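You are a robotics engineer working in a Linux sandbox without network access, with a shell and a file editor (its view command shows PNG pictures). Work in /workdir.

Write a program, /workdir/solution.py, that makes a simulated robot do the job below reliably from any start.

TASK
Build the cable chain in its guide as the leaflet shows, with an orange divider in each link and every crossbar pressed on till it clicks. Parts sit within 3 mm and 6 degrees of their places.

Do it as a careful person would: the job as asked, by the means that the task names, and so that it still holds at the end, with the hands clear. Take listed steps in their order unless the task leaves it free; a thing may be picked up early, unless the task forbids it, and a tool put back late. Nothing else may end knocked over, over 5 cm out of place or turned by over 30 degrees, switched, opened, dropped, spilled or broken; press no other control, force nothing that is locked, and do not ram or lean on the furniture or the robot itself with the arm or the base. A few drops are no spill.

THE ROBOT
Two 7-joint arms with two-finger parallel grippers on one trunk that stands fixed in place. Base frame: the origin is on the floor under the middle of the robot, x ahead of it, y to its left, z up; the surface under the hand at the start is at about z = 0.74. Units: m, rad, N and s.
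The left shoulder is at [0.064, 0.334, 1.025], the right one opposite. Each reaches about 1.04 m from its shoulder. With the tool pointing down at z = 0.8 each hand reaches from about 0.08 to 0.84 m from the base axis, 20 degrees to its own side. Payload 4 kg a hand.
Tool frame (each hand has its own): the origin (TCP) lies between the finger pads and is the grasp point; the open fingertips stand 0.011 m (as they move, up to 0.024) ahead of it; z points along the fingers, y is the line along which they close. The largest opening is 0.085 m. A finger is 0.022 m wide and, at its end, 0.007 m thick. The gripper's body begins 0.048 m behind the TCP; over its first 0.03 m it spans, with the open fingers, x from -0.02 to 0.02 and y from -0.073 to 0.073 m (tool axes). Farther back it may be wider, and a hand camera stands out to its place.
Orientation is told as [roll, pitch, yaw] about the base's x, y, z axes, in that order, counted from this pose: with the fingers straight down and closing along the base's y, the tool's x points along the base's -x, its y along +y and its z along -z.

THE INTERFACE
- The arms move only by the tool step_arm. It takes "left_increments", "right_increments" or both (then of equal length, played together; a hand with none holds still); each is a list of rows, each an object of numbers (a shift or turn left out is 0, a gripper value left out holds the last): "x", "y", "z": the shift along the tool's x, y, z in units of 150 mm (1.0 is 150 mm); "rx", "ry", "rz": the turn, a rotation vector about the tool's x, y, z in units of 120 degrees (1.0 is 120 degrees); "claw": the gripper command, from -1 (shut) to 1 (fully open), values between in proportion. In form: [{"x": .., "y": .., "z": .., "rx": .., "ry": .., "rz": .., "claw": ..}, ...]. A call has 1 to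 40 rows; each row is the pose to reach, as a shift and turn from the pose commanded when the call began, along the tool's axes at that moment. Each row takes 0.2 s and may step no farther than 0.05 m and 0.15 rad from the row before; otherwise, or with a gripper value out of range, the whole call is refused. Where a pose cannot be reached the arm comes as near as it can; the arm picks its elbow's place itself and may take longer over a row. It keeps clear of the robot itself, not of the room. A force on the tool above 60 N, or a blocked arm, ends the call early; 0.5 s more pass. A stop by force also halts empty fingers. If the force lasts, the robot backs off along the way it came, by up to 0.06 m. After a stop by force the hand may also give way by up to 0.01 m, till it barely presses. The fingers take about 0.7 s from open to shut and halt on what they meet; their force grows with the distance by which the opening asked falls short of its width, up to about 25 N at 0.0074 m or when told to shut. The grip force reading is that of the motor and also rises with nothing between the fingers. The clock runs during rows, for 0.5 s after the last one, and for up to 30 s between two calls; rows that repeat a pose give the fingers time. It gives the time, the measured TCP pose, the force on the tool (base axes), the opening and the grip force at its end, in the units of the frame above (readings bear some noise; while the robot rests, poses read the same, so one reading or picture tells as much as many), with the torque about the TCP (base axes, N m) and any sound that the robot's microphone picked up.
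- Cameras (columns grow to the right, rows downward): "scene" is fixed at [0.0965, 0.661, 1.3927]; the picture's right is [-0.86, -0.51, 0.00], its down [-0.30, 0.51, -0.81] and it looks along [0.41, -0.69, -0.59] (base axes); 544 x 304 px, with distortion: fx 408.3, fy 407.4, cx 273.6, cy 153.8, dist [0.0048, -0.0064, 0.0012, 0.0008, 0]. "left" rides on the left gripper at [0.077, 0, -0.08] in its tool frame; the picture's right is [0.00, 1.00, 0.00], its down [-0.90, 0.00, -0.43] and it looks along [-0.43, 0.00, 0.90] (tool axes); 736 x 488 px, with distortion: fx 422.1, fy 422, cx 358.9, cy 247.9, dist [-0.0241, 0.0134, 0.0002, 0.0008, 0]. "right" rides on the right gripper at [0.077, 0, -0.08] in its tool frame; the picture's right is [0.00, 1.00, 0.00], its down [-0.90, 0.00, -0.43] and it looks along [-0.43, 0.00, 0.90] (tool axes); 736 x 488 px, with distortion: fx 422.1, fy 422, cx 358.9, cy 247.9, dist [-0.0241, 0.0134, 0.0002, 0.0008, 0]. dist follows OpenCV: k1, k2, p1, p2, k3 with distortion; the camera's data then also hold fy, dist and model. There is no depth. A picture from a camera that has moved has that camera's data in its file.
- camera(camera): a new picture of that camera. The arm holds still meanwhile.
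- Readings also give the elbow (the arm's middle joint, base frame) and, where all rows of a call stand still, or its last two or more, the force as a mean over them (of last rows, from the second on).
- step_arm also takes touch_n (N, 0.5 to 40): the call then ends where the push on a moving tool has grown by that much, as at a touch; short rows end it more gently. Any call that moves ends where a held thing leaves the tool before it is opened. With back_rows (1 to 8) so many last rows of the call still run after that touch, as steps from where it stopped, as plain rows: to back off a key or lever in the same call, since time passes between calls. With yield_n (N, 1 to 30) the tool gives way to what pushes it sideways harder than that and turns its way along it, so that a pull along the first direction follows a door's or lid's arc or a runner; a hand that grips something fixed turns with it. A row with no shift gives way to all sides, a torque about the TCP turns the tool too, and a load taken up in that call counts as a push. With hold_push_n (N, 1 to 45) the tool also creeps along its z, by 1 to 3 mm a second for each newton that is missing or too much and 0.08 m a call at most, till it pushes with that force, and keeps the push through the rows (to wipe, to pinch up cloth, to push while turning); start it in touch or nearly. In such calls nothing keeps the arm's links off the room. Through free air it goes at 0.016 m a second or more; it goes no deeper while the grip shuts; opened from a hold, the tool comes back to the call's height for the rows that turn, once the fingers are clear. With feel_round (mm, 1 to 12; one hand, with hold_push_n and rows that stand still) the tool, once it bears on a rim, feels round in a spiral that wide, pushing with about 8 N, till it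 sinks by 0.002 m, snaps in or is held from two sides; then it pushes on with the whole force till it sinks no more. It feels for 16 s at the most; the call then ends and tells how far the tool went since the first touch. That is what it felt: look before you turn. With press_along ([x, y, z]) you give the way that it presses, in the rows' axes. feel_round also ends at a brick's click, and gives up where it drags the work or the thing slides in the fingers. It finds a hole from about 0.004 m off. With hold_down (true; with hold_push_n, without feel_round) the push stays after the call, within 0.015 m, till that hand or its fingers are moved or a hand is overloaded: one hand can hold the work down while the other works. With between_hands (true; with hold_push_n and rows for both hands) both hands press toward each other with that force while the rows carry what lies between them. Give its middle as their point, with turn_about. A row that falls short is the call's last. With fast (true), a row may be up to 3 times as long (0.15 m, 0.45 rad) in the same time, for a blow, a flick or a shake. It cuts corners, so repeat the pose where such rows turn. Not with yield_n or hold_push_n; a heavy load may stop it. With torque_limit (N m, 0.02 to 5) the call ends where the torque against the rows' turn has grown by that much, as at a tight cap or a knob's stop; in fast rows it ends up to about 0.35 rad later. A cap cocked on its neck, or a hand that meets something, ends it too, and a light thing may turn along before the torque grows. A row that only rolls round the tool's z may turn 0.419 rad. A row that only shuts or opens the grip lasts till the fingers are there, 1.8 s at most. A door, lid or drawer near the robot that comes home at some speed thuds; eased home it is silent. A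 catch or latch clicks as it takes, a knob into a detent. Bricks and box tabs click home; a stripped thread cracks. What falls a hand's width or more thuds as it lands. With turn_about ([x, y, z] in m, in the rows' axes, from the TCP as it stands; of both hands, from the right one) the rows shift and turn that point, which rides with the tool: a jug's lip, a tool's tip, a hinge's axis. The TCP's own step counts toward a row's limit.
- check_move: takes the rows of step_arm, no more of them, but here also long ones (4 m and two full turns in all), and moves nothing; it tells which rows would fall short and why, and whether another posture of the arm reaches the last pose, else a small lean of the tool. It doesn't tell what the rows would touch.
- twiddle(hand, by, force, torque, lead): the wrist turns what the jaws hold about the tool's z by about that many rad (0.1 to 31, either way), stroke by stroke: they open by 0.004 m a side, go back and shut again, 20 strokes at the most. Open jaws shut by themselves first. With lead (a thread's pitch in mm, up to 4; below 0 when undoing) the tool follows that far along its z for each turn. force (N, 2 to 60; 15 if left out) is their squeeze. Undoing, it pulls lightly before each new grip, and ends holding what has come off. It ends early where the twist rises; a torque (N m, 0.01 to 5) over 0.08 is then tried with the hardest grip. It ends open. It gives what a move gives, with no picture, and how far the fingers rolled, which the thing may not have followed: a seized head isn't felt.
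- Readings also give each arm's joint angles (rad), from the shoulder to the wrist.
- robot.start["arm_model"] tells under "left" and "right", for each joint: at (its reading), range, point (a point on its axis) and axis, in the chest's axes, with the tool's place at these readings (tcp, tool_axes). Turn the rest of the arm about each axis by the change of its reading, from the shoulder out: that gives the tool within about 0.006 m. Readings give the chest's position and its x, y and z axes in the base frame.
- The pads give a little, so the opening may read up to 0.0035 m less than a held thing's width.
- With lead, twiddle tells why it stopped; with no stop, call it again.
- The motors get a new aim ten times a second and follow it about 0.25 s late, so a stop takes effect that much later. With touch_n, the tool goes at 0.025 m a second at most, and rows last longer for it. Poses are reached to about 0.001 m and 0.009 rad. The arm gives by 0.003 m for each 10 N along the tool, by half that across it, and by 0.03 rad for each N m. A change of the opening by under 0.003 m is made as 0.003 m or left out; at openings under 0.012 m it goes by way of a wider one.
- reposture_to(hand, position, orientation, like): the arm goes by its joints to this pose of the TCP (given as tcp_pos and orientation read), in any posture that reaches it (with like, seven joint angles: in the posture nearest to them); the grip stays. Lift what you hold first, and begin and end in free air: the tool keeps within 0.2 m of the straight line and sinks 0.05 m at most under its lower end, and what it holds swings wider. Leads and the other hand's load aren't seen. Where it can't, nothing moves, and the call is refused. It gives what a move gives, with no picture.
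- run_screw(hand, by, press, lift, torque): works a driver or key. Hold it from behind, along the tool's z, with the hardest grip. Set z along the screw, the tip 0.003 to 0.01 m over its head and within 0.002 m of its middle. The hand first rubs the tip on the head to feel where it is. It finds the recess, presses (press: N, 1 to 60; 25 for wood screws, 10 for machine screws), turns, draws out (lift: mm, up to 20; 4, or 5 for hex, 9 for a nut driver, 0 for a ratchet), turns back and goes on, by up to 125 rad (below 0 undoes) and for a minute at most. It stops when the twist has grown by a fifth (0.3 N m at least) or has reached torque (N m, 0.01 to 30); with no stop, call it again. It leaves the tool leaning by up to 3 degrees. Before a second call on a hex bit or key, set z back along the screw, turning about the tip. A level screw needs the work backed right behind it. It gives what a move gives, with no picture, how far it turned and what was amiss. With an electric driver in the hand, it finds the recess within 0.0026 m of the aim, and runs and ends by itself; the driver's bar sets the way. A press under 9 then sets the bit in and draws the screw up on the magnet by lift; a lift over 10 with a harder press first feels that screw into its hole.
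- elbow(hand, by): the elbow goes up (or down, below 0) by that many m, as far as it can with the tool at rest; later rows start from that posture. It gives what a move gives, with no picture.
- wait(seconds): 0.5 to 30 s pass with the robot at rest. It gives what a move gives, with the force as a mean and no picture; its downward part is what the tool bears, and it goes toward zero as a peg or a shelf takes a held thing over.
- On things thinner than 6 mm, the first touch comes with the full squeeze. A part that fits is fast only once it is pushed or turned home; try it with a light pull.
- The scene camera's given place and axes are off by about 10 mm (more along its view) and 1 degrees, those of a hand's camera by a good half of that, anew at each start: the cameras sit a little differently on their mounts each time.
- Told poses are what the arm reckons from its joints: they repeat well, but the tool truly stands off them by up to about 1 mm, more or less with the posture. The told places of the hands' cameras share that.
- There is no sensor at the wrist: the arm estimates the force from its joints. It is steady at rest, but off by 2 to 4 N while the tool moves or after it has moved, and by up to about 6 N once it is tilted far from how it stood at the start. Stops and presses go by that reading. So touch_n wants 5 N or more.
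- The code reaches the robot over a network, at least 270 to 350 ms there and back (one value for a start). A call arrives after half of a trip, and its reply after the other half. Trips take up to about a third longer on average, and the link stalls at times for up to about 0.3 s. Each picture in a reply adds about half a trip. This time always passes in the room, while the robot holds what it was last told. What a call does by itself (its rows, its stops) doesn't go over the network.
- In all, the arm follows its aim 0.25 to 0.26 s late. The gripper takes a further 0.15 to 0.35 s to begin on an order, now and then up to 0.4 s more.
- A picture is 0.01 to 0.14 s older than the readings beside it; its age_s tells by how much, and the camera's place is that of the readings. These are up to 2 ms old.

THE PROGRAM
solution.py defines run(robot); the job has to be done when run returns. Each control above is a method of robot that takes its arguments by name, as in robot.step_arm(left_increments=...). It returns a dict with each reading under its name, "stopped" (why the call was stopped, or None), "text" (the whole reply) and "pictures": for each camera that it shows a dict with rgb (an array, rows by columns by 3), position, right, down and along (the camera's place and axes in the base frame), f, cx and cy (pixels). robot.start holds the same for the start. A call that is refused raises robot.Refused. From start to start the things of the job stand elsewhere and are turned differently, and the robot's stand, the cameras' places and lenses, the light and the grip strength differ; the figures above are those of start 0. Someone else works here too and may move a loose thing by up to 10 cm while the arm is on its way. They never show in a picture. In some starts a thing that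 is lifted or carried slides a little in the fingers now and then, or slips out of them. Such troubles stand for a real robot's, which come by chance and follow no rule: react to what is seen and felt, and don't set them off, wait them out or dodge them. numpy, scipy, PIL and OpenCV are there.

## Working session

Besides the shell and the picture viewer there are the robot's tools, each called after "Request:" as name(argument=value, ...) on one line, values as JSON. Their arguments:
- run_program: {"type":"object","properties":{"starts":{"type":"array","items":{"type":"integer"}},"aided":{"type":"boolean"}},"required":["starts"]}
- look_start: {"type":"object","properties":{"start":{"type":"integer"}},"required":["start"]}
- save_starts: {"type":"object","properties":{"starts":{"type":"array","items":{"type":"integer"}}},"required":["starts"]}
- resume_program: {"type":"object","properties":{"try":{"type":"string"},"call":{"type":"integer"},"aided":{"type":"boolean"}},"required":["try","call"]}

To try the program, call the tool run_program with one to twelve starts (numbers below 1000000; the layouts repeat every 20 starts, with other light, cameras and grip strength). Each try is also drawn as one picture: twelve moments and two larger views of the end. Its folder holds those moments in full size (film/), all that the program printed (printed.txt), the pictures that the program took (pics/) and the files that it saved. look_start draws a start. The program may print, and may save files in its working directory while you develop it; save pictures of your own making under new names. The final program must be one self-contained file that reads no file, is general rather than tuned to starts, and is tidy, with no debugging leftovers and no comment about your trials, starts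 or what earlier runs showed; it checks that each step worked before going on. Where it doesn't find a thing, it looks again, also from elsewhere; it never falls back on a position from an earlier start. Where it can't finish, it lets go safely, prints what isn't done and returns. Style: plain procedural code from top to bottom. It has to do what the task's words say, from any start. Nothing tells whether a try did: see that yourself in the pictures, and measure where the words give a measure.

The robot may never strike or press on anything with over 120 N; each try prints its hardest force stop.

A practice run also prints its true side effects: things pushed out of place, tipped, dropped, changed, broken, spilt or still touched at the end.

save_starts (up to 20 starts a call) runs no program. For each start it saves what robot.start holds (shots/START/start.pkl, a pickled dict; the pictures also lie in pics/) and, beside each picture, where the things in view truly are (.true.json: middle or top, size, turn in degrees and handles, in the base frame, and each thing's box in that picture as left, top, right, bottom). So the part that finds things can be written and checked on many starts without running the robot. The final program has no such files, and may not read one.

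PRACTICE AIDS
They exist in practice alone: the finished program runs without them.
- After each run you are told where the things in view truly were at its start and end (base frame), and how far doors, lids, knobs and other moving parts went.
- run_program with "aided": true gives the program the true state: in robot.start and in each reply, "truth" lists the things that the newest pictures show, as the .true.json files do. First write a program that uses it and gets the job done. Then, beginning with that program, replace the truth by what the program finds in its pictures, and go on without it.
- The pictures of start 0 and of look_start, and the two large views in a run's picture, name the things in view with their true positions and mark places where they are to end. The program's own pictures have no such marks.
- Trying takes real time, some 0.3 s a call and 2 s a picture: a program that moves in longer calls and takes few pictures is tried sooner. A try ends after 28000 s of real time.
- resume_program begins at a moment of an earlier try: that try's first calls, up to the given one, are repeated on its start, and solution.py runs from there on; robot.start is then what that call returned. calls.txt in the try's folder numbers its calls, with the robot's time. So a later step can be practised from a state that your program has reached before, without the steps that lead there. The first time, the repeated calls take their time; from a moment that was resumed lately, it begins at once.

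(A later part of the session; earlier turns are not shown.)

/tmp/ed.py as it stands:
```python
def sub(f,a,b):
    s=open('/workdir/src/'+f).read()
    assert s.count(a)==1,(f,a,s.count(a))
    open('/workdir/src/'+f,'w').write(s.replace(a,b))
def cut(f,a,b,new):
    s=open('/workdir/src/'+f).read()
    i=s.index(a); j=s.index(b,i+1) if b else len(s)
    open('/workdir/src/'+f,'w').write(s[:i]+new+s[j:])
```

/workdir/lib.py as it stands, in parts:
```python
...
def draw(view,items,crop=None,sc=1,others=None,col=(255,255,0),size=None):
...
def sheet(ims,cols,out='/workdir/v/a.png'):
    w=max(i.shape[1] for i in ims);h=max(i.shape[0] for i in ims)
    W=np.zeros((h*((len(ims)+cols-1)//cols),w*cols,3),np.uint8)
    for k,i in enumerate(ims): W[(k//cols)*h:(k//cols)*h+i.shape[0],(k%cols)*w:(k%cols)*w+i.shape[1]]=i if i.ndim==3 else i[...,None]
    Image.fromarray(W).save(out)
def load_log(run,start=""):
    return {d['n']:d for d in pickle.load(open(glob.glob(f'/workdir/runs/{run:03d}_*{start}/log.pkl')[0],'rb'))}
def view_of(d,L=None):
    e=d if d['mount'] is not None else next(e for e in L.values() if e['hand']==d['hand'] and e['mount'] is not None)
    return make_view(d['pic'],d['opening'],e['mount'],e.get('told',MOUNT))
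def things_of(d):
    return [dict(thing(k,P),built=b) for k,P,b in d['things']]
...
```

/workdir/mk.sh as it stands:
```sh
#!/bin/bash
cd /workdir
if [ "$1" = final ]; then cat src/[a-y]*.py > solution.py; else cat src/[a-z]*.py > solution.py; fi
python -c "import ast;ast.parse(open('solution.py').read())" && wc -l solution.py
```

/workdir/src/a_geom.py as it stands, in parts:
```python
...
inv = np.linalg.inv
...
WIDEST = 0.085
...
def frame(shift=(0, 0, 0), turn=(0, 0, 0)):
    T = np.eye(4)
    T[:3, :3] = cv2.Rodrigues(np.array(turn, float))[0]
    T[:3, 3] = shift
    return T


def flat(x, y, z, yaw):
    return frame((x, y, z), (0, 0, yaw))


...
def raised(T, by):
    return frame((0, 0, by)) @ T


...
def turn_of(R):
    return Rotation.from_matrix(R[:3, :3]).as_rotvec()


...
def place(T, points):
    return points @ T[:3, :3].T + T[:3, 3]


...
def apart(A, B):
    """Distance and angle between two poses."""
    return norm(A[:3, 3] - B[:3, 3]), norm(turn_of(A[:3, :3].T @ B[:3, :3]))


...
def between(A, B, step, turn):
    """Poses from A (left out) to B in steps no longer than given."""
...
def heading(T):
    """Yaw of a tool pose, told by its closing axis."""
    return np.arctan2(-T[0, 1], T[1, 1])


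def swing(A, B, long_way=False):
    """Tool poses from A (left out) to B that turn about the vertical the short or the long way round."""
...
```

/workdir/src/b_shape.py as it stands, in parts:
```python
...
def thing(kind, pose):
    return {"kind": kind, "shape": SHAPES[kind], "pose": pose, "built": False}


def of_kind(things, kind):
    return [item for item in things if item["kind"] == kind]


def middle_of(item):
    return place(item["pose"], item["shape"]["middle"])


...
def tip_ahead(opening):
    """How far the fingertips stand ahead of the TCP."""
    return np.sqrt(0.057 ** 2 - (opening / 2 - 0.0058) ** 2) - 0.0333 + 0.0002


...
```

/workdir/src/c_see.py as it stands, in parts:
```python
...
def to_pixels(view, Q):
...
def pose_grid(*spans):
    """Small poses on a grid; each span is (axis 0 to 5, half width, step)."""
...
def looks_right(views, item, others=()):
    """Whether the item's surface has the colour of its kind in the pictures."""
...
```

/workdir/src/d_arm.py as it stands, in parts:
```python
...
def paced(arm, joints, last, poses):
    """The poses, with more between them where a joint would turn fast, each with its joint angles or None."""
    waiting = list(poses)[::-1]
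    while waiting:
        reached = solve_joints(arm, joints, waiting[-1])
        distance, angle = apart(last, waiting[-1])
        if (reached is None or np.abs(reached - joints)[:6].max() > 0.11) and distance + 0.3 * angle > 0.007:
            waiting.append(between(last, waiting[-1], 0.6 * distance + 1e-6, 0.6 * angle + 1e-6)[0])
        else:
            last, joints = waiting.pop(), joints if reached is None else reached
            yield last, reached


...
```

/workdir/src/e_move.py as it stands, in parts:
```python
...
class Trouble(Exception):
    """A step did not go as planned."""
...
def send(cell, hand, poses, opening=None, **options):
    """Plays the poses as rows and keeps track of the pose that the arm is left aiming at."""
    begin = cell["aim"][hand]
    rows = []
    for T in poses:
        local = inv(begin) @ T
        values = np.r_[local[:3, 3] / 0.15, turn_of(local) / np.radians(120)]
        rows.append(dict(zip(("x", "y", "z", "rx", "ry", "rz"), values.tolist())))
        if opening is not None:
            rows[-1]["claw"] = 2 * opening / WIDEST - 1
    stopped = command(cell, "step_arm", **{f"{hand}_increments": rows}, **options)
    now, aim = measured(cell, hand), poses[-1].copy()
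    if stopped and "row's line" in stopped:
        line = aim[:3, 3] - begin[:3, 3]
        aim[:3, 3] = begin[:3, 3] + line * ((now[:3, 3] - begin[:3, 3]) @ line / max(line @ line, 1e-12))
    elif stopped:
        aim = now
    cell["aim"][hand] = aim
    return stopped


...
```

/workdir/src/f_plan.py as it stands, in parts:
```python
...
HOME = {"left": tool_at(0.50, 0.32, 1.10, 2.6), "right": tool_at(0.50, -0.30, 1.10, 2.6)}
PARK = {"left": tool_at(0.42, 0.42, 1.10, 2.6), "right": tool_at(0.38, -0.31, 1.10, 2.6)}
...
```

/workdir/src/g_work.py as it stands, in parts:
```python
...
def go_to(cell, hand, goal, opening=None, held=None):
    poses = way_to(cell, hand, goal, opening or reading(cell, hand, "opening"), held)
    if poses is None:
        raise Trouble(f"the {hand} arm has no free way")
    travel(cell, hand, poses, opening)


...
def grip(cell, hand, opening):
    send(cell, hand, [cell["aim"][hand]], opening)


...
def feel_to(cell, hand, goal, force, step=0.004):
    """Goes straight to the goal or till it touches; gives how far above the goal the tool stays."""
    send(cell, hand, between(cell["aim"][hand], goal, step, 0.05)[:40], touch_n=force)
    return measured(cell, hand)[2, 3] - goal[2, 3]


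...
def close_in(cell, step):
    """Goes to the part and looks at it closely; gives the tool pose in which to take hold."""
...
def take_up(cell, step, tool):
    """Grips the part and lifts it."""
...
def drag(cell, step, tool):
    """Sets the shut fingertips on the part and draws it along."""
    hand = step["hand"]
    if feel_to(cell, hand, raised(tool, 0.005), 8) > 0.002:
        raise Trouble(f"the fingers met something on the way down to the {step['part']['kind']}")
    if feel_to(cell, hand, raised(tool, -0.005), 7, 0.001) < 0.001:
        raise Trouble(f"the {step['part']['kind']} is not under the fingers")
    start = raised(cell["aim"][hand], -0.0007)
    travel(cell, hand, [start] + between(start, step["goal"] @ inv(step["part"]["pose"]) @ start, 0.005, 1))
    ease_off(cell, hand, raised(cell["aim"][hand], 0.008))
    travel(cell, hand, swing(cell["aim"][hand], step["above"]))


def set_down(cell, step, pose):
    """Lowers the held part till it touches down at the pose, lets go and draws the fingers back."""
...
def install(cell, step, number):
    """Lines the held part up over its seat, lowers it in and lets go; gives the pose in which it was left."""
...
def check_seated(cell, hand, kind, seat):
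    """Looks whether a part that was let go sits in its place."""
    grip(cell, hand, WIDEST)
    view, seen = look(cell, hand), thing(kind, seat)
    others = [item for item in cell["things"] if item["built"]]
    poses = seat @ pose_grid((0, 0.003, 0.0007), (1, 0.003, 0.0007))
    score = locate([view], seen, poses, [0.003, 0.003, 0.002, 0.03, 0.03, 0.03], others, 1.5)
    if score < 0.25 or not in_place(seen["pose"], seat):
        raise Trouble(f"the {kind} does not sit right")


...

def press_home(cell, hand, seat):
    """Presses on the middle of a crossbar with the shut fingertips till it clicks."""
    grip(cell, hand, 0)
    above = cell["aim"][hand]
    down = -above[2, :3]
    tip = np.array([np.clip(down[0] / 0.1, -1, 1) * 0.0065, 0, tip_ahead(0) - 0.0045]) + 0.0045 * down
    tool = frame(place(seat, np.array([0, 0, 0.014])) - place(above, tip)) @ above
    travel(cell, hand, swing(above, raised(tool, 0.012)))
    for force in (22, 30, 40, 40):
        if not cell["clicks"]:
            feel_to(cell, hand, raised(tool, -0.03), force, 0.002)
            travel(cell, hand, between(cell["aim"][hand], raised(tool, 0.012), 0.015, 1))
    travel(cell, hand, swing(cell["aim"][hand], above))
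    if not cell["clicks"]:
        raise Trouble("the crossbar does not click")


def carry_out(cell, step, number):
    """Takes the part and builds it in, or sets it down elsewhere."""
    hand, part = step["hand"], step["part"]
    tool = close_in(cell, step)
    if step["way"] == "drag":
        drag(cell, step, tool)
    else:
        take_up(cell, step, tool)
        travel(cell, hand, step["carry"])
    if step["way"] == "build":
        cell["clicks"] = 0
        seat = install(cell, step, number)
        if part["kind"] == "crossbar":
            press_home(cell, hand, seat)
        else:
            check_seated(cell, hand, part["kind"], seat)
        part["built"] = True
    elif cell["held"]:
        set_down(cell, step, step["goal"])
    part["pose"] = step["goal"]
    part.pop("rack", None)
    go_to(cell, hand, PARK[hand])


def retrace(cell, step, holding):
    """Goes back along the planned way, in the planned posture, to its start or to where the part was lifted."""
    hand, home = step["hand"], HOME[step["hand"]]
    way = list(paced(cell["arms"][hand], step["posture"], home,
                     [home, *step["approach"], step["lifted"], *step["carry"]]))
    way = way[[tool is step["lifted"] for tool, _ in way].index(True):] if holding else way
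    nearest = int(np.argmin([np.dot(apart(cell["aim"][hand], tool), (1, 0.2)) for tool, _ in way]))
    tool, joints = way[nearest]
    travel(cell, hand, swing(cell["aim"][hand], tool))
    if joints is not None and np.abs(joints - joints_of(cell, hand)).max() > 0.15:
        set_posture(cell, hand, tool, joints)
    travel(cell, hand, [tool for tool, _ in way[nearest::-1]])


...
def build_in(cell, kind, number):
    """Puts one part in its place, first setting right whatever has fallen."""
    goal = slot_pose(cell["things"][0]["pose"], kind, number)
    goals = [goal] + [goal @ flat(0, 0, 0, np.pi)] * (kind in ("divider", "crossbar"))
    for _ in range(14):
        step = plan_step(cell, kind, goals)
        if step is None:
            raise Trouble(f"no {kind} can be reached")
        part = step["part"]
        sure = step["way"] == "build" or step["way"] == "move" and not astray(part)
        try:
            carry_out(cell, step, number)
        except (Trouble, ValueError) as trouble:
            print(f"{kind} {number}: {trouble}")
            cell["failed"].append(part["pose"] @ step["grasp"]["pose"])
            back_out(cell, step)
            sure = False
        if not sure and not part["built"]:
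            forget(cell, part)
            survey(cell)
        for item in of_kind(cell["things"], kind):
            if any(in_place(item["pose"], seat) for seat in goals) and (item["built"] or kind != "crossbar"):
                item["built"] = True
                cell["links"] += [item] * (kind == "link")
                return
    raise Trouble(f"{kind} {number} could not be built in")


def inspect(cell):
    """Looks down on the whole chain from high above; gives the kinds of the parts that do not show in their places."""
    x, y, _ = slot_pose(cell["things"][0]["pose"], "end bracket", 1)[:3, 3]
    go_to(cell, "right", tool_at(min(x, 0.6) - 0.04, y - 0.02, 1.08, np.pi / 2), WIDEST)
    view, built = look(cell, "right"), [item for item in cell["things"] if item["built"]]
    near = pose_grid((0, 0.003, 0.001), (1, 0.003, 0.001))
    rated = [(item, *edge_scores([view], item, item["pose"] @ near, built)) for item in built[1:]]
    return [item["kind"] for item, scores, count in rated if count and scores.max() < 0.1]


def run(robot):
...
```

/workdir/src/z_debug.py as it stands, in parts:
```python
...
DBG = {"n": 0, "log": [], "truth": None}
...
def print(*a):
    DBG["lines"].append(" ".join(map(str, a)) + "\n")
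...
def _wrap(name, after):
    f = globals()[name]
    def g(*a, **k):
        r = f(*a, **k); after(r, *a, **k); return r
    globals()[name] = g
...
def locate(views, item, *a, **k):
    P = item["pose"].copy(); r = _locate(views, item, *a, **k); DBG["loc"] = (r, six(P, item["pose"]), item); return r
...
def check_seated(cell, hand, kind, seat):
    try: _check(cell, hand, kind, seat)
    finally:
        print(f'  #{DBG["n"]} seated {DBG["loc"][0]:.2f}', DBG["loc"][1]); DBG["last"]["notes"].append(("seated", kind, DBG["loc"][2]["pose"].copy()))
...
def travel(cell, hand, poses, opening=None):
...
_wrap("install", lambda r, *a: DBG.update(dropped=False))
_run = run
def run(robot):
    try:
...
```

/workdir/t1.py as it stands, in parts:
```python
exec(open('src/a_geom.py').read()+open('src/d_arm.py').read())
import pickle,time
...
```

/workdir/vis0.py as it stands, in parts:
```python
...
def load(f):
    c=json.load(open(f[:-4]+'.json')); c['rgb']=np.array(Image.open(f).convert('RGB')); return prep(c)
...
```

```bash
cd /workdir; tail -22 runs/035_start203/full.txt | cut -c1-200; grep -h "seated" runs/03[0345]_*/full.txt | awk '{print $3}' | sort -n | head -20 | tr '\n' ' '; cat > t53.py <<'EOF'
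from lib import *
L=load_log(35,203); ns=[n for n in L if any(x[0]=='seated' and x[1]=='divider' for x in L[n]['notes'])]
ims=[]
for n in ns[-3:]:
    d=L[n]; v=view_of(d); it=[thing(x[1],x[2]) for x in d['notes']]
    uv=to_pixels(v,place(inv(v['camera']),middle_of(it[0]))).astype(int); c=(uv[0]-70,uv[1]-70,uv[0]+70,uv[1]+70)
    ims+=[draw(v,it,c,3,others=[t for t in things_of(d) if t['built']]),draw(v,[],c,3)]
sheet(ims[::2]+ims[1::2],3)
EOF
python t53.py
```

```text
   feel 8 short 1.8 off [-0.15  0.36] F [-2.1, 0.3, 1.3]  
  #106 seated 0.73 [ 2.37 -0.11  2.9  -0.02 -0.99 -0.23]
== t1199 divider at [ 0.52 -0.31] right lean 0 build
  #107 spot True [-0.08  0.13 -0.02] 0.66
   feel 8 short 0.2 off [ 0.28 -0.32] F [-2.2, -0.8, 0.1]  
  #108 held [ 1.28 -0.    0.19 -0.   -0.13 -0.  ] 0.82 0.004
   seat [ 1.17  0.98  0.6  -0.   -0.    0.  ]
   feel 8 short 2.1 off [-0.42  0.04] F [-1.8, -0.9, 3.3]  
  #109 seated 0.73 [ 2.24  0.22  3.42  0.22 -1.01 -0.21]
== t1235 divider at [ 0.56 -0.32] right lean 0 build
  #110 spot True [-0.17  0.24 -0.05] 0.64
   feel 8 short -0.1 off [ 0.17 -0.11] F [0.2, 0.1, -0.4]  
  #111 held [ 1.17 -0.07  0.   -0.   -0.22  0.  ] 0.87 0.004
   seat [ 1.6   1.51  0.65 -0.   -0.    0.  ]
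   feel 8 short 1.5 off [-0.08  0.21] F [0.6, -0.3, 2.7]  
  #112 seated 0.75 [ 3.14  0.1   4.08  0.07 -1.3  -0.1 ]
divider 5: the divider does not sit right
a move was refused: 1.0023529411764702 is not a number from -1 to 1
a move was refused: 1.0023529411764702 is not a number from -1 to 1
a move was refused: 1.0023529411764702 is not a number from -1 to 1
Stopped: the right hand cannot be taken out of the way.
Not done: divider 5, crossbar 1, crossbar 2, crossbar 3, crossbar 4, crossbar 5
0.54 0.55 0.55 0.55 0.55 0.57 0.57 0.57 0.57 0.57 0.57 0.57 0.57 0.58 0.58 0.58 0.58 0.58 0.59 0.59 
```

View /workdir/v/a.png

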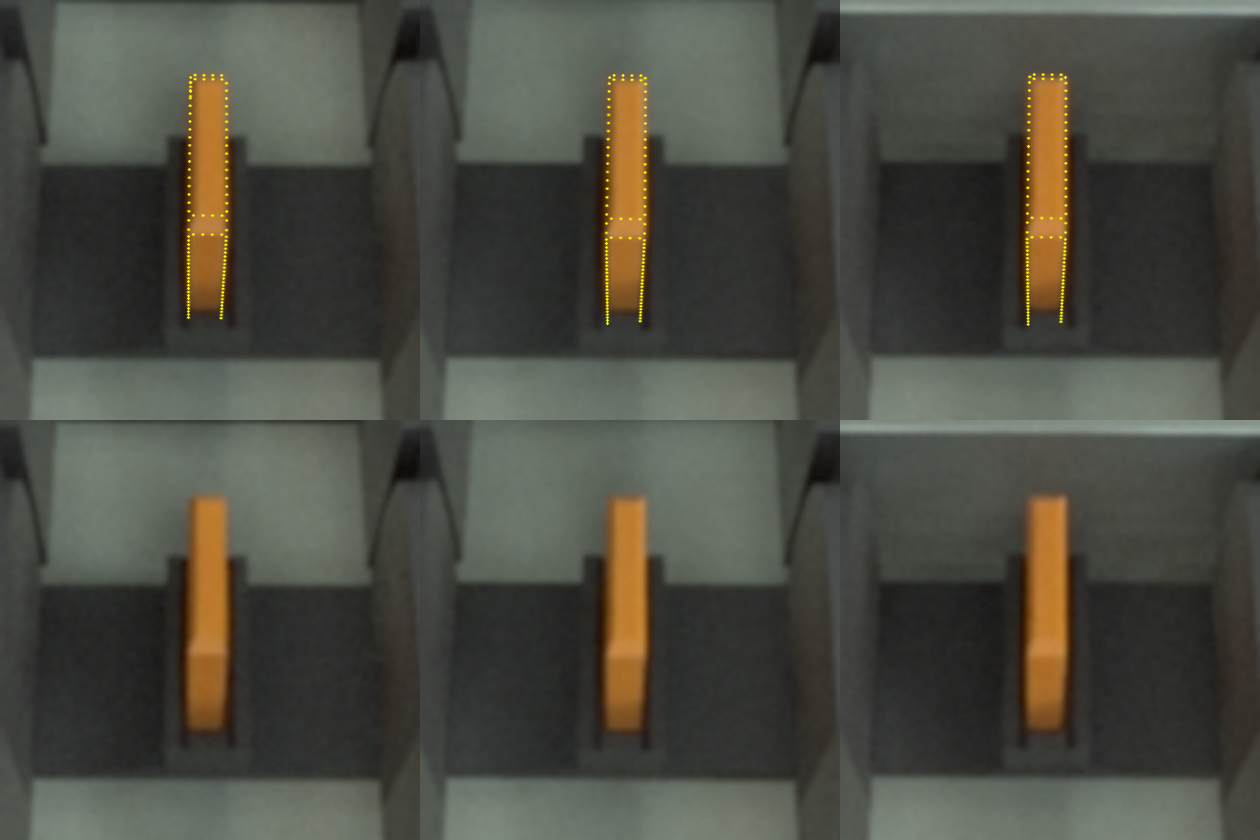

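```bash
cd /workdir; cat > t54.py <<'EOF'
from lib import *
def six(A,B):
    D=inv(A)@B; return np.r_[D[:3,3]*1000,np.degrees(turn_of(D))]
R=[]
for f in sorted(glob.glob('runs/03[345]_*/log.pkl')):
    L={d['n']:d for d in pickle.load(open(f,'rb'))}; out=[]
    for n,d in L.items():
        if any(x[0]=='seated' and x[1]=='divider' for x in d['notes']):
            seat=[x for x in L[n-1]['notes'] if x[0]=='seat'][0][2]; old=d['notes'][-1][2]
            if apart(seat,old)[1]>2: seat=seat@flat(0,0,0,np.pi)
            v=view_of(d); others=[t for t in things_of(d) if t['built']]
            seen=thing('divider',seat); poses=seat@pose_grid((0,0.003,0.0007),(1,0.003,0.0007))
            s=locate([v],seen,poses,[0.003,0.003,0.0001,0.03,0.03,0.03],others,1.5)
            out.append(f'{apart(old,seat)[0]*1000:.1f}>{apart(seen["pose"],seat)[0]*1000:.1f}/{np.degrees(apart(seen["pose"],seat)[1]):.0f}/{s:.2f}')
    print(f[5:-8],*out,flush=True)
EOF
python t54.py
```

```text
033_start154 0.4>0.4/1/0.71 1.3>0.7/2/0.66 1.2>0.3/0/0.67 0.9>0.6/1/0.68 3.4>0.9/0/0.77
033_start160 2.3>0.4/0/0.78 1.2>0.6/0/0.78 2.3>0.7/1/0.80 1.3>0.5/0/0.80 3.0>0.3/0/0.78
033_start177 0.6>0.4/0/0.70 0.7>0.2/0/0.74 0.5>0.2/0/0.75 0.5>0.3/0/0.73 2.1>0.5/1/0.75
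033_start179 0.6>0.6/0/0.69 0.6>0.4/1/0.71 1.3>0.7/1/0.76 1.3>0.8/2/0.76 1.3>0.6/1/0.80
033_start241 0.8>0.6/1/0.70 0.9>0.9/1/0.70 1.0>0.2/1/0.76 1.1>0.4/2/0.76 2.1>0.7/1/0.82
033_start261 1.4>0.5/1/0.77 1.3>0.8/1/0.77 3.1>0.3/1/0.78 2.5>0.3/1/0.82 4.2>0.3/1/0.84
033_start281 0.4>0.4/0/0.74 0.8>0.5/0/0.76 1.6>0.7/0/0.78 2.1>0.6/1/0.73 1.6>0.2/1/0.85
033_start301 0.7>0.5/0/0.77 1.1>0.6/1/0.72 2.1>0.5/0/0.73 0.9>0.3/0/0.80 2.7>0.6/0/0.83
034_start163
034_start168
034_start172 1.0>0.6/0/0.78 0.6>0.2/2/0.74 0.8>0.4/2/0.74 1.6>0.9/0/0.81 1.5>0.1/0/0.82
034_start175 2.5>0.3/0/0.77 2.6>0.6/0/0.75 1.9>0.5/0/0.76 2.1>0.3/0/0.73 2.8>0.7/0/0.71
035_start203 3.6>0.7/1/0.74 3.2>0.5/2/0.75 3.7>0.5/0/0.78 4.1>0.4/1/0.75 5.2>0.6/0/0.75
035_start208 1.8>0.7/0/0.78 1.8>1.0/0/0.73 1.9>1.2/1/0.79 1.7>0.3/1/0.83 0.8>0.6/1/0.80
035_start212 2.5>0.9/0/0.81 1.5>0.6/1/0.77 1.5>0.1/0/0.78 1.5>0.2/1/0.79 1.5>0.9/1/0.79
035_start216 2.7>0.9/2/0.69 1.6>0.5/1/0.78 2.0>1.0/0/0.78 1.7>0.6/0/0.76 2.0>0.2/1/0.82
```

```bash
cd /workdir; cat > t55.py <<'EOF'
from lib import *
L=load_log(35,216); d=L[max(L)]; v=view_of(d); T=[t for t in things_of(d) if t['built']]
ims=[]
for it in of_kind(T,'divider'):
    uv=to_pixels(v,place(inv(v['camera']),middle_of(it))).astype(int); c=(uv[0]-40,uv[1]-40,uv[0]+40,uv[1]+40)
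    ims+=[draw(v,[it],c,3,others=T),draw(v,[],c,3)]
sheet(ims[::2]+ims[1::2],5)
EOF
python t55.py
```

```text
(no output)
```

View /workdir/v/a.png

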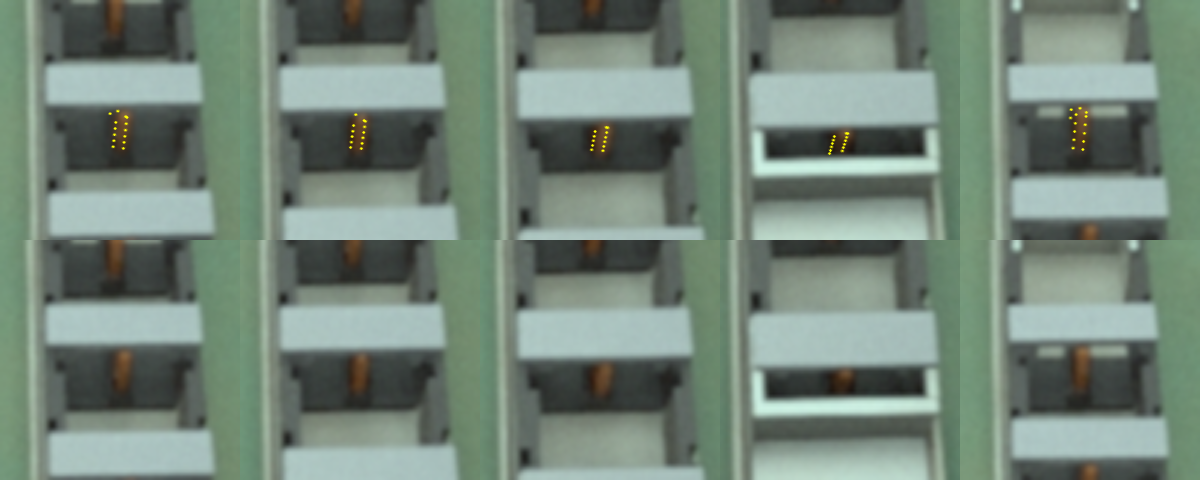

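```bash
cd /workdir; cat > /tmp/p1.py <<'EOF'
exec(open('/tmp/ed.py').read())
sub('e_move.py','''2 * opening / WIDEST - 1''','''2 * min(opening / WIDEST, 1) - 1''')
sub('g_work.py','''    score = locate([view], seen, poses, [0.003, 0.003, 0.002, 0.03, 0.03, 0.03], others, 1.5)
''','''    # one picture does not tell how far away a thing as small as a divider is; its height was felt
    slack = [0.003, 0.003, 0.0001 if kind == "divider" else 0.002, 0.03, 0.03, 0.03]
    score = locate([view], seen, poses, slack, others, 1.5)
''')
sub('g_work.py','''    travel(cell, hand, swing(cell["aim"][hand], tool))
    if joints is not None''','''    travel(cell, hand, swing(cell["aim"][hand], tool), None if holding else step["grasp"]["opening"])
    if joints is not None''')
sub('g_work.py','''        cell["clicks"] = 0
        seat = install''','''        seat = install''')
sub('g_work.py','''    for _ in range(14):
''','''    cell["clicks"] = 0
    for _ in range(14):
''')
sub('g_work.py','''(item["built"] or kind != "crossbar"):''','''(kind != "crossbar" or cell["clicks"]):''')
sub('g_work.py','''    return [item["kind"] for item, scores, count in rated if count and scores.max() < 0.1]
''','''    return [item["kind"] for item, scores, count in rated if count and scores.max() < 0.1
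            and not (item["kind"] == "divider" and looks_right([view], item, built))]
''')
sub('z_debug.py','''_run = run
''','''FAULT = {"close_in": 0.03, "take_up": 0.05, "seat_seen": 0.08, "install": 0.08, "check_seated": 0.12, "press_home": 0.15, "set_down": 0.15}
def _fault(name):
    def after(r, *a, **k):
        if name == "set_down" and any(f.name == "back_out" for f in traceback.extract_stack()): return
        if DBG["rng"].random() < FAULT[name]: raise Trouble("TEST FAULT after " + name)
    _wrap(name, after)
for _n in FAULT: _fault(_n)
_run = run
''')
EOF
python /tmp/p1.py; sed -i 's/^DROP = .*/DROP = {}/' src/z_debug.py; ./mk.sh; cat >> t55.py <<'EOF'
print([looks_right([v],it,T) for it in of_kind(T,'divider')])
EOF
python t55.py; grep -n "snap" -r runs/035_start21[26]/full.txt | head -12 | cut -c1-170
```

```text
1927 solution.py
[np.True_, np.True_, np.True_, np.True_, np.True_]
runs/035_start212/full.txt:128:   feel 22 short 30.4 off [0.33 0.89] F [-1.6, -0.9, -0.4] stop snap
runs/035_start212/full.txt:135:   feel 22 short 29.9 off [0.42 0.11] F [-1.0, -1.1, -1.7] stop snap
runs/035_start212/full.txt:142:   feel 22 short 29.9 off [0.2 0.6] F [-1.4, -1.1, 0.2] stop snap
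runs/035_start212/full.txt:168:   feel 22 short 30.0 off [0.26 0.29] F [-0.5, -0.1, -1.0] stop snap
runs/035_start212/full.txt:180:   feel 22 short 29.7 off [0.6  0.01] F [-1.1, -1.5, 1.4] stop snap
runs/035_start216/full.txt:121:   feel 22 short 29.9 off [-0.13  0.4 ] F [-0.3, -0.3, 1.5] stop snap
runs/035_start216/full.txt:128:   feel 22 short 30.1 off [-0.26 -0.32] F [0.6, -0.8, 2.8] stop snap
runs/035_start216/full.txt:135:   feel 22 short 30.0 off [-0.01 -0.16] F [0.2, -2.0, 0.9] stop snap
runs/035_start216/full.txt:142:   feel 22 short 31.0 off [ 0.2  -0.37] F [1.0, -1.5, 3.4] stop snap
runs/035_start216/full.txt:154:   feel 22 short 29.9 off [-0.1   0.15] F [-0.8, -1.7, 3.3] stop snap
```

Request:
run_program(starts=[204,207,215,219], aided=true)

```text
start 204: the program ran to its end; ended at 2034 s after 764 calls; force stops 0; side effects: none; picture: runs/036_start204/film.png
truly, at the start (base frame, m): chain link middle [0.488, 0.13, 0.757], turned 122.0 degrees; divider middle [0.503, -0.323, 0.763], turned -95.0 degrees; chain link middle [0.512, -0.157, 0.757], turned -78.0 degrees; divider middle [0.545, -0.326, 0.763], turned -95.0 degrees; chain link middle [0.549, -0.033, 0.757], turned -3.0 degrees; divider middle [0.586, -0.33, 0.763], turned -95.0 degrees; chain link middle [0.429, -0.146, 0.757], turned -91.0 degrees; divider middle [0.628, -0.333, 0.763], turned -95.0 degrees; chain link middle [0.496, -0.256, 0.757], turned -178.0 degrees; divider middle [0.67, -0.337, 0.763], turned -95.0 degrees; end bracket middle [0.689, 0.199, 0.757], turned -4.0 degrees; crossbar middle [0.427, -0.353, 0.747], turned 23.0 degrees; crossbar middle [0.581, -0.209, 0.747], turned -168.0 degrees; crossbar middle [0.533, -0.477, 0.747],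 turned -157.0 degrees; crossbar middle [0.823, -0.471, 0.747], turned -63.0 degrees; crossbar middle [0.652, -0.425, 0.747], turned 129.0 degrees
truly, at the end (base frame, m): chain link middle [0.653, 0.063, 0.761], turned -90.0 degrees; divider middle [0.653, 0.035, 0.763], turned 90.0 degrees; chain link middle [0.653, -0.105, 0.761], turned -91.0 degrees; divider middle [0.653, -0.021, 0.763], turned -90.0 degrees; chain link middle [0.653, 0.007, 0.761], turned -90.0 degrees; divider middle [0.653, -0.077, 0.763], turned -90.0 degrees; chain link middle [0.654, -0.049, 0.761], turned -90.0 degrees; divider middle [0.653, -0.133, 0.763], turned -90.0 degrees; chain link middle [0.653, -0.161, 0.761], turned -90.0 degrees; divider middle [0.653, -0.189, 0.763], turned -90.0 degrees; end bracket middle [0.653, -0.211, 0.761], turned -90.0 degrees; crossbar middle [0.653, -0.021, 0.776], turned 90.0 degrees; crossbar middle [0.653, 0.035, 0.777], turned -90.0 degrees; crossbar middle [0.653, -0.189, 0.776], turned -90.0 degrees; crossbar middle [0.653, -0.133, 0.776], turned -90.0 degrees; crossbar middle [0.653, -0.077, 0.776], turned 90.0 degrees
truly, parts that move: brown mailer right inner wall turns from 90 (shut) to 0 (open) degrees: 0 at the start, 0 to 0 on the way, 0 at the end; brown mailer right front ear turns from 90 (shut) to 0 (open) degrees: -0 at the start, -0 to -0 on the way, -0 at the end; brown mailer right wall top turns from 90 (shut) to 0 (open) degrees: 0 at the start, 0 to 0 on the way, 0 at the end; brown mailer right outer wall turns from 90 (shut) to 0 (open) degrees: -0 at the start, -0 to -0 on the way, -0 at the end
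divider 1: TEST FAULT after take_up
divider 4: TEST FAULT after install
crossbar 1: TEST FAULT after press_home
crossbar 1: TEST FAULT after close_in
crossbar 2: TEST FAULT after install
crossbar 3: TEST FAULT after press_home
The chain is built.
inspect l0.38/170 l0.42/187 l0.41/163 l0.35/132 l0.43/165 e0.65/150 d0.27/16 d0.43/13 d0.32/13 d0.15/13 d0.40/13 c0.61/60 c0.70/60 c0.70/87 c0.70/89 c0.66/58

start 207: the program ran to its end; ended at 872 s after 312 calls; force stops 0; side effects: none; picture: runs/036_start207/film.png
truly, at the start (base frame, m): chain link middle [0.584, 0.16, 0.757], turned 103.0 degrees; divider middle [0.435, -0.374, 0.763], turned -92.0 degrees; chain link middle [0.45, -0.043, 0.757], turned 136.0 degrees; divider middle [0.477, -0.376, 0.763], turned -92.0 degrees; chain link middle [0.464, 0.076, 0.757], turned -153.0 degrees; divider middle [0.519, -0.377, 0.763], turned -92.0 degrees; chain link middle [0.467, -0.178, 0.757], turned -30.0 degrees; divider middle [0.561, -0.379, 0.763], turned -92.0 degrees; chain link middle [0.471, -0.276, 0.757], turned -179.0 degrees; divider middle [0.602, -0.38, 0.763], turned -92.0 degrees; end bracket middle [0.702, 0.14, 0.757], turned -75.0 degrees; crossbar middle [0.438, -0.501, 0.747], turned -142.0 degrees; crossbar middle [0.721, -0.314, 0.747], turned 33.0 degrees; crossbar middle [0.531, -0.461, 0.747], turned 145.0 degrees; crossbar middle [0.585, -0.109, 0.747], turned -175.0 degrees; crossbar middle [0.654, -0.454, 0.747], turned -104.0 degrees
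truly, at the end (base frame, m): divider middle [0.435, -0.374, 0.763], turned -92.0 degrees; chain link middle [0.653, -0.1, 0.761], turned -90.0 degrees; divider middle [0.477, -0.376, 0.763], turned -92.0 degrees; divider middle [0.519, -0.377, 0.763], turned -92.0 degrees; chain link middle [0.653, -0.156, 0.761], turned -90.0 degrees; divider middle [0.561, -0.379, 0.763], turned -92.0 degrees; chain link middle [0.653, -0.212, 0.761], turned -90.0 degrees; divider middle [0.602, -0.38, 0.763], turned -92.0 degrees; end bracket middle [0.652, -0.262, 0.761], turned -90.0 degrees; crossbar middle [0.438, -0.501, 0.747], turned -142.0 degrees; crossbar middle [0.721, -0.314, 0.747], turned 33.0 degrees; crossbar middle [0.531, -0.461, 0.747], turned 145.0 degrees; crossbar middle [0.585, -0.109, 0.747], turned -175.0 degrees; crossbar middle [0.654, -0.454, 0.747], turned -104.0 degrees; oak sample middle [0.508, 0.34, 0.748], turned -4.0 degrees; walnut sample middle [0.648, 0.34, 0.748], turned 3.0 degrees
truly, parts that move: brown mailer right front ear turns from 90 (shut) to 0 (open) degrees: -0 at the start, -0 to -0 on the way, -0 at the end; brown mailer right inner wall turns from 90 (shut) to 0 (open) degrees: 0 at the start, 0 to 0 on the way, 0 at the end; brown mailer right wall top turns from 90 (shut) to 0 (open) degrees: 0 at the start, 0 to 0 on the way, 0 at the end; brown mailer right back ear turns from 90 (shut) to 0 (open) degrees: 0 at the start, 0 to 0 on the way, 0 at the end
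link 2: TEST FAULT after check_seated
link 5: TEST FAULT after seat_seen
link 5: the right arm was stopped: stopped in row 18 (right hand): the held thing left the tool; the commanded pose is now the measured one
end bracket 1: TEST FAULT after install
a move was refused: row 17 steps farther than a row can; nothing moved
a move was refused: row 18 steps farther than a row can; nothing moved
a move was refused: row 18 steps farther than a row can; nothing moved
Stopped: the left hand cannot be taken out of the way.
Not done: end bracket 1, divider 1, divider 2, divider 3, divider 4, divider 5, crossbar 1, crossbar 2, crossbar 3, crossbar 4, crossbar 5

start 215: the program ran to its end; ended at 1718 s after 636 calls; force stops 0; side effects: none; picture: runs/036_start215/film.png
truly, at the start (base frame, m): chain link middle [0.43, 0.183, 0.757], turned -157.0 degrees; divider middle [0.451, -0.319, 0.763], turned -91.0 degrees; chain link middle [0.414, 0.081, 0.757], turned -173.0 degrees; divider middle [0.493, -0.319, 0.763], turned -91.0 degrees; chain link middle [0.48, -0.022, 0.757], turned -170.0 degrees; divider middle [0.535, -0.32, 0.763], turned -91.0 degrees; chain link middle [0.479, -0.124, 0.757], turned 6.0 degrees; divider middle [0.577, -0.32, 0.763], turned -91.0 degrees; chain link middle [0.438, -0.225, 0.757], turned -168.0 degrees; divider middle [0.619, -0.321, 0.763], turned -91.0 degrees; end bracket middle [0.494, 0.337, 0.757], turned 46.0 degrees; crossbar middle [0.673, -0.255, 0.747], turned 105.0 degrees; crossbar middle [0.491, -0.42, 0.747], turned -136.0 degrees; crossbar middle [0.604, -0.396, 0.747], turned 104.0 degrees; crossbar middle [0.396, -0.403, 0.747], turned -100.0 degrees; crossbar middle [0.676, -0.141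, 0.747], turned -78.0 degrees
truly, at the end (base frame, m): chain link middle [0.603, 0.113, 0.761], turned -90.0 degrees; divider middle [0.604, 0.085, 0.763], turned -90.0 degrees; chain link middle [0.604, 0.057, 0.761], turned -90.0 degrees; divider middle [0.604, 0.029, 0.763], turned -90.0 degrees; chain link middle [0.604, 0.001, 0.761], turned -90.0 degrees; divider middle [0.604, -0.027, 0.763], turned -91.0 degrees; chain link middle [0.604, -0.055, 0.761], turned -90.0 degrees; divider middle [0.604, -0.083, 0.763], turned -90.0 degrees; chain link middle [0.604, -0.111, 0.761], turned -90.0 degrees; divider middle [0.604, -0.139, 0.763], turned -90.0 degrees; end bracket middle [0.604, -0.161, 0.761], turned -90.0 degrees; crossbar middle [0.603, 0.085, 0.776], turned 90.0 degrees; crossbar middle [0.604, -0.083, 0.776], turned 90.0 degrees; crossbar middle [0.604, 0.029, 0.776], turned -90.0 degrees; crossbar middle [0.604, -0.027, 0.776], turned -90.0 degrees; crossbar middle [0.604, -0.139, 0.776], turned -90.0 degrees
link 2: TEST FAULT after check_seated
link 5: TEST FAULT after seat_seen
divider 3: TEST FAULT after check_seated
divider 5: TEST FAULT after seat_seen
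crossbar 1: TEST FAULT after press_home
crossbar 2: TEST FAULT after seat_seen
The chain is built.
inspect l0.48/182 l0.42/165 l0.43/168 l0.35/146 d0.42/13 d0.40/16 e0.72/139 l0.38/134 d0.54/12 d0.48/12 d0.00/0 c0.53/61 c0.63/61 c0.64/90 c0.71/84 c0.68/58

start 219: the program ran to its end; ended at 2121 s after 737 calls; force stops 0; side effects: none; picture: runs/036_start219/film.png
truly, at the start (base frame, m): chain link middle [0.518, 0.279, 0.757], turned -71.0 degrees; divider middle [0.567, -0.322, 0.763], turned -87.0 degrees; chain link middle [0.559, 0.082, 0.757], turned -35.0 degrees; divider middle [0.609, -0.319, 0.763], turned -87.0 degrees; chain link middle [0.573, -0.025, 0.757], turned -179.0 degrees; divider middle [0.651, -0.317, 0.763], turned -87.0 degrees; chain link middle [0.551, -0.121, 0.757], turned -175.0 degrees; divider middle [0.692, -0.315, 0.763], turned -87.0 degrees; chain link middle [0.564, -0.208, 0.757], turned -172.0 degrees; divider middle [0.734, -0.313, 0.763], turned -87.0 degrees; end bracket middle [0.669, 0.284, 0.757], turned -150.0 degrees; crossbar middle [0.692, -0.398, 0.747], turned -135.0 degrees; crossbar middle [0.846, -0.419, 0.747], turned -56.0 degrees; crossbar middle [0.571, -0.437, 0.747], turned 55.0 degrees; crossbar middle [0.473, -0.215, 0.747], turned -130.0 degrees; crossbar middle [0.787, -0.218, 0.747], turned 16.0 degrees
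truly, at the end (base frame, m): chain link middle [0.703, 0.112, 0.761], turned -90.0 degrees; divider middle [0.704, -0.139, 0.763], turned -90.0 degrees; chain link middle [0.704, 0.057, 0.761], turned -90.0 degrees; divider middle [0.703, -0.084, 0.763], turned -90.0 degrees; chain link middle [0.703, 0.001, 0.761], turned -90.0 degrees; divider middle [0.703, -0.027, 0.763], turned -90.0 degrees; chain link middle [0.703, -0.055, 0.761], turned -90.0 degrees; divider middle [0.704, 0.028, 0.763], turned 90.0 degrees; chain link middle [0.703, -0.111, 0.761], turned -90.0 degrees; divider middle [0.703, 0.084, 0.763], turned 90.0 degrees; end bracket middle [0.703, -0.161, 0.761], turned -90.0 degrees; crossbar middle [0.703, -0.027, 0.776], turned 90.0 degrees; crossbar middle [0.703, -0.083, 0.776], turned 90.0 degrees; crossbar middle [0.703, -0.139, 0.776], turned -90.0 degrees; crossbar middle [0.703, 0.084, 0.776], turned -90.0 degrees; crossbar middle [0.704, 0.029, 0.776], turned 90.0 degrees
truly, parts that move: brown mailer right inner wall turns from 90 (shut) to 0 (open) degrees: 0 at the start, 0 to 0 on the way, 0 at the end; brown mailer right wall top turns from 90 (shut) to 0 (open) degrees: 0 at the start, 0 to 0 on the way, 0 at the end; brown mailer right outer wall turns from 90 (shut) to 0 (open) degrees: -0 at the start, -0 to -0 on the way, -0 at the end; brown mailer right front ear turns from 90 (shut) to 0 (open) degrees: -0 at the start, -0 to -0 on the way, -0 at the end
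link 1: TEST FAULT after install
link 3: TEST FAULT after install
link 4: TEST FAULT after check_seated
end bracket 1: TEST FAULT after seat_seen
divider 1: TEST FAULT after check_seated
divider 4: TEST FAULT after install
crossbar 1: TEST FAULT after take_up
crossbar 4: TEST FAULT after press_home
The chain is built.
inspect l0.46/168 l0.46/169 l0.47/165 l0.41/135 l0.49/162 e0.64/157 d0.50/15 d0.52/14 d0.29/13 d0.32/13 d0.43/14 c0.69/57 c0.72/59 c0.63/59 c0.71/83 c0.72/87
```

```bash
cd /workdir; grep -n -A32 "crossbar 1: TEST FAULT after press_home" runs/036_start204/full.txt | cut -c1-170; echo; tail -16 runs/036_start207/full.txt | cut -c1-170; cat > t56.py <<'EOF'
from lib import *
M=pickle.load(open('runs/036_start207/moves.pkl','rb'))
for m in M[-12:]:
    h='left'; T=m[h][1]
    print(m['name'],len(m['args'].get('left_increments',[])),m['t'],m['stopped'],T[:3,3],np.degrees(heading(T)).round(),m[h][0])
EOF
python t56.py
```

```text
105:crossbar 1: TEST FAULT after press_home
106-stock ends at 83 missing ['crossbar'] wall -0.535
107-  #83 anyhow crossbar 11v 0.75 [0.652, 0.034, 0.775] tilt 1 true off [-1.09 -0.65 -0.71] tilt 0
108-  #83 anyhow crossbar 11v 0.29 [0.645, -0.227, 0.759] tilt 33 true off [ -6.93 198.    12.27] tilt 0
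109-  #87 anyhow crossbar 4v 0.59 [0.652, 0.036, 0.777] tilt 17 true off [-0.59  0.89  0.56] tilt 0
110-== t978 crossbar at [0.65 0.04] right lean -17 turn w58 tilt 17>0 lean>0 to [ 0.47 -0.  ]
111-  #88 spot True [ 0.  0. -0.] 0.52
112-   feel 8 short -0.7 off [-0.15 -0.07] F [-0.9, 0.8, -0.1]  
113-   grip 0.058
114-   feel 7 short 10.3 off [ 0.09 -0.17] F [-0.4, 0.6, 1.5] stop 
115-stock ends at 99 missing ['crossbar'] wall -0.535
116-  #99 anyhow crossbar 11v 0.81 [0.467, -0.003, 0.747] tilt 0 true off [-1.78  0.06  0.  ] tilt 0
117-  #99 anyhow crossbar 11v 0.35 [0.647, -0.225, 0.759] tilt 22 true off [ -5.43 199.86  11.86] tilt 0
118-  #103 anyhow crossbar 4v 0.87 [0.468, -0.003, 0.747] tilt 0 true off [-0.91  0.16  0.  ] tilt 0
119-== t1141 crossbar at [ 0.47 -0.  ] left lean -0 build
120-  #104 spot True [ 0.16 -0.06 -0.16] 0.71
121-crossbar 1: TEST FAULT after close_in
122-stock ends at 115 missing ['crossbar'] wall -0.535
123-  #115 anyhow crossbar 11v 0.81 [0.467, -0.003, 0.747] tilt 0 true off [-1.79  0.05  0.  ] tilt 0
124-  #115 anyhow crossbar 11v 0.24 [0.646, -0.225, 0.758] tilt 19 true off [ -5.54 199.65  11.2 ] tilt 0
125-  #119 anyhow crossbar 4v 0.87 [0.468, -0.003, 0.747] tilt 0 true off [-0.87  0.12  0.  ] tilt 0
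126-== t1289 crossbar at [ 0.47 -0.  ] left lean -0 build
127-  #120 spot True [-0.14  0.17 -0.12] 0.77
128-   feel 8 short -0.1 off [ 0.13 -0.07] F [0.6, 1.4, 1.4]  
129-  #121 held [ 0.23 -0.06  0.25 -0.23  0.31 -0.31] 0.62 0.058
130-   seat [-0.61  0.26  1.81 -0.    0.   -0.  ]
131-   feel 8 short 1.5 off [0.21 0.18] F [-0.2, 1.1, 3.1]  
132-== t1332 crossbar at [ 0.43 -0.35] right lean -7 build
133-  #122 spot True [ 0.82  0.2  -0.14] 0.82
134-   feel 8 short 0.4 off [0.24 0.04] F [-1.8, -1.5, 0.6]  
135-  #123 held [ 0.64 -0.07 -0.19  0.09  0.17  0.19] 0.67 0.058
136-   seat [-0.48  0.12  0.54 -0.    0.   -0.  ]
137-   feel 8 short 3.0 off [0.2  0.25] F [-1.5, -0.8, 5.9]  

  #73 held [-0.34 -0.01  0.15  0.08  0.25 -0.14] 0.62 0.0581
   seat [-0.06  0.06  0.65  0.   -0.   -0.  ]
   feel 8 short 2.2 off [0.54 0.43] F [1.9, -0.7, 2.7]  
  #74 seated 0.64 [ 0.03 -0.18 -0.1  -0.09  0.09 -0.1 ]
== t819 end bracket at [0.7  0.14] left lean -37 build
  #75 spot True [ 0.11  0.3  -0.1 ] 0.64
   feel 8 short -0.2 off [ 0.04 -0.4 ] F [-1.4, 2.1, -2.3]  
  #76 held [-0.31  0.01 -0.53 -0.01  0.33  0.15] 0.76 0.0581
   seat [-0.67  0.31  0.19  0.   -0.   -0.  ]
   feel 8 short 1.8 off [ 0.11 -0.21] F [-0.6, -0.3, -0.4]  
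end bracket 1: TEST FAULT after install
a move was refused: row 17 steps farther than a row can; nothing moved
a move was refused: row 18 steps farther than a row can; nothing moved
a move was refused: row 18 steps farther than a row can; nothing moved
Stopped: the left hand cannot be taken out of the way.
Not done: end bracket 1, divider 1, divider 2, divider 3, divider 4, divider 5, crossbar 1, crossbar 2, crossbar 3, crossbar 4, crossbar 5
step_arm 1 851.8 None [ 0.652 -0.249  0.777] 90.0 [ 0.508  1.363 -0.318  0.541 -0.319  0.92   1.206]
step_arm 6 853.8 None [ 0.652 -0.249  0.829] 90.0 [ 0.511  1.295 -0.309  0.525 -0.309  0.991  1.154]
step_arm 1 854.8 None [ 0.652 -0.249  0.83 ] 90.0 [ 0.511  1.295 -0.309  0.524 -0.309  0.991  1.154]
step_arm 4 856.4 None [ 0.652 -0.245  0.835] 90.0 [ 0.504  1.279 -0.312  0.541 -0.309  0.991  1.157]
step_arm 2 857.7 None [ 0.652 -0.249  0.83 ] 90.0 [ 0.518  1.3   -0.304  0.503 -0.304  1.011  1.141]
step_arm 18 862.3 None [0.55  0.043 0.83 ] 90.0 [-0.152  0.895 -0.581  1.642 -0.367  0.579  1.663]
step_arm 1 863.7 None [0.55  0.043 0.83 ] 90.0 [-0.15   0.895 -0.581  1.642 -0.367  0.579  1.662]
step_arm 4 865.3 None [0.55  0.047 0.835] 90.0 [-0.161  0.885 -0.583  1.644 -0.365  0.592  1.662]
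step_arm 2 866.6 None [0.549 0.043 0.83 ] 90.0 [-0.152  0.895 -0.581  1.642 -0.365  0.579  1.66 ]
step_arm 1 868.1 None [0.549 0.043 0.83 ] 90.0 [-0.152  0.895 -0.581  1.642 -0.365  0.579  1.66 ]
step_arm 4 869.7 None [0.55  0.047 0.835] 90.0 [-0.161  0.885 -0.583  1.642 -0.363  0.592  1.658]
step_arm 2 871.0 None [0.55  0.043 0.83 ] 90.0 [-0.152  0.895 -0.583  1.641 -0.363  0.579  1.658]
```

```bash
cd /workdir; cat > /tmp/p1.py <<'EOF'
exec(open('/tmp/ed.py').read())
sub('g_work.py','''    cell["clicks"] = 0
    for _ in range(14):
''','''    for _ in range(14):
''')
sub('g_work.py','''(kind != "crossbar" or cell["clicks"]):''','''(item["built"] or kind != "crossbar"):''')
cut('g_work.py','def press_home','def retrace','''def press_home(cell, step, seat):
    """Presses on the middle of a crossbar with the shut fingertips till it clicks."""
    hand, part = step["hand"], step["part"]
    grip(cell, hand, 0)
    above = cell["aim"][hand]
    down = -above[2, :3]
    tip = np.array([np.clip(down[0] / 0.1, -1, 1) * 0.0065, 0, tip_ahead(0) - 0.0045]) + 0.0045 * down
    tool = frame(place(seat, np.array([0, 0, 0.014])) - place(above, tip)) @ above
    travel(cell, hand, swing(above, raised(tool, 0.012)))
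    for force in (22, 30, 40, 40):
        if not cell["clicks"]:
            feel_to(cell, hand, raised(tool, -0.03), force, 0.002)
        if cell["clicks"]:
            part.update(pose=step["goal"], built=True)
            break
        travel(cell, hand, between(cell["aim"][hand], raised(tool, 0.012), 0.015, 1))
    travel(cell, hand, between(cell["aim"][hand], raised(tool, 0.012), 0.015, 1) + swing(raised(tool, 0.012), above))
    if not part["built"]:
        raise Trouble("the crossbar does not click")


def carry_out(cell, step, number):
    """Takes the part and builds it in, or sets it down elsewhere."""
    hand, part = step["hand"], step["part"]
    tool = close_in(cell, step)
    if step["way"] == "drag":
        drag(cell, step, tool)
    else:
        take_up(cell, step, tool)
        travel(cell, hand, step["carry"])
    if step["way"] == "build":
        cell["clicks"] = 0
        seat = install(cell, step, number)
        if part["kind"] == "crossbar":
            press_home(cell, step, seat)
        else:
            check_seated(cell, hand, part["kind"], seat)
    elif cell["held"]:
        set_down(cell, step, step["goal"])
    part.update(pose=step["goal"], built=step["way"] == "build")
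    part.pop("rack", None)
    go_to(cell, hand, PARK[hand])


''')
sub('g_work.py','''            retrace(cell, step, holding)
            if holding:
''','''            if attempt < 2:
                retrace(cell, step, holding)
            else:
                go_to(cell, hand, HOME[hand])
            if holding:
''')
sub('d_arm.py','''    """The poses, with more between them where a joint would turn fast, each with its joint angles or None."""''','''    """The poses, with more between them where the tool or a joint would go fast, each with its joints or None."""''')
sub('d_arm.py','''        if (reached is None or np.abs(reached - joints)[:6].max() > 0.11) and distance + 0.3 * angle > 0.007:
''','''        fast = reached is None or np.abs(reached - joints)[:6].max() > 0.11 or distance > 0.048 or angle > 0.145
        if fast and distance + 0.3 * angle > 0.007:
''')
EOF
python /tmp/p1.py; sed -i 's/^DROP = .*/DROP = {}/' src/z_debug.py; ./mk.sh; awk 'length>120' src/[a-y]*.py
```

```text
1934 solution.py
```

```bash
cd /workdir; cat > /tmp/p1.py <<'EOF'
exec(open('/tmp/ed.py').read())
cut('g_work.py','    travel(cell, hand, swing(above, raised(tool, 0.012)))','def carry_out','''    ready = raised(tool, 0.012)
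    for force in (22, 30, 40, 40):
        if not cell["clicks"]:
            travel(cell, hand, between(cell["aim"][hand], ready, 0.015, 1))
            feel_to(cell, hand, raised(tool, -0.03), force, 0.002)
    if cell["clicks"]:
        step["part"].update(pose=step["goal"], built=True)
    travel(cell, hand, between(cell["aim"][hand], ready, 0.015, 1) + swing(ready, above))
    if not cell["clicks"]:
        raise Trouble("the crossbar does not click")


''')
sub('g_work.py','''    hand, part = step["hand"], step["part"]
    grip(cell, hand, 0)
    above''','''    hand = step["hand"]
    grip(cell, hand, 0)
    above''')
EOF
python /tmp/p1.py; ./mk.sh; awk 'length>120' src/[a-y]*.py
```

```text
1933 solution.py
```

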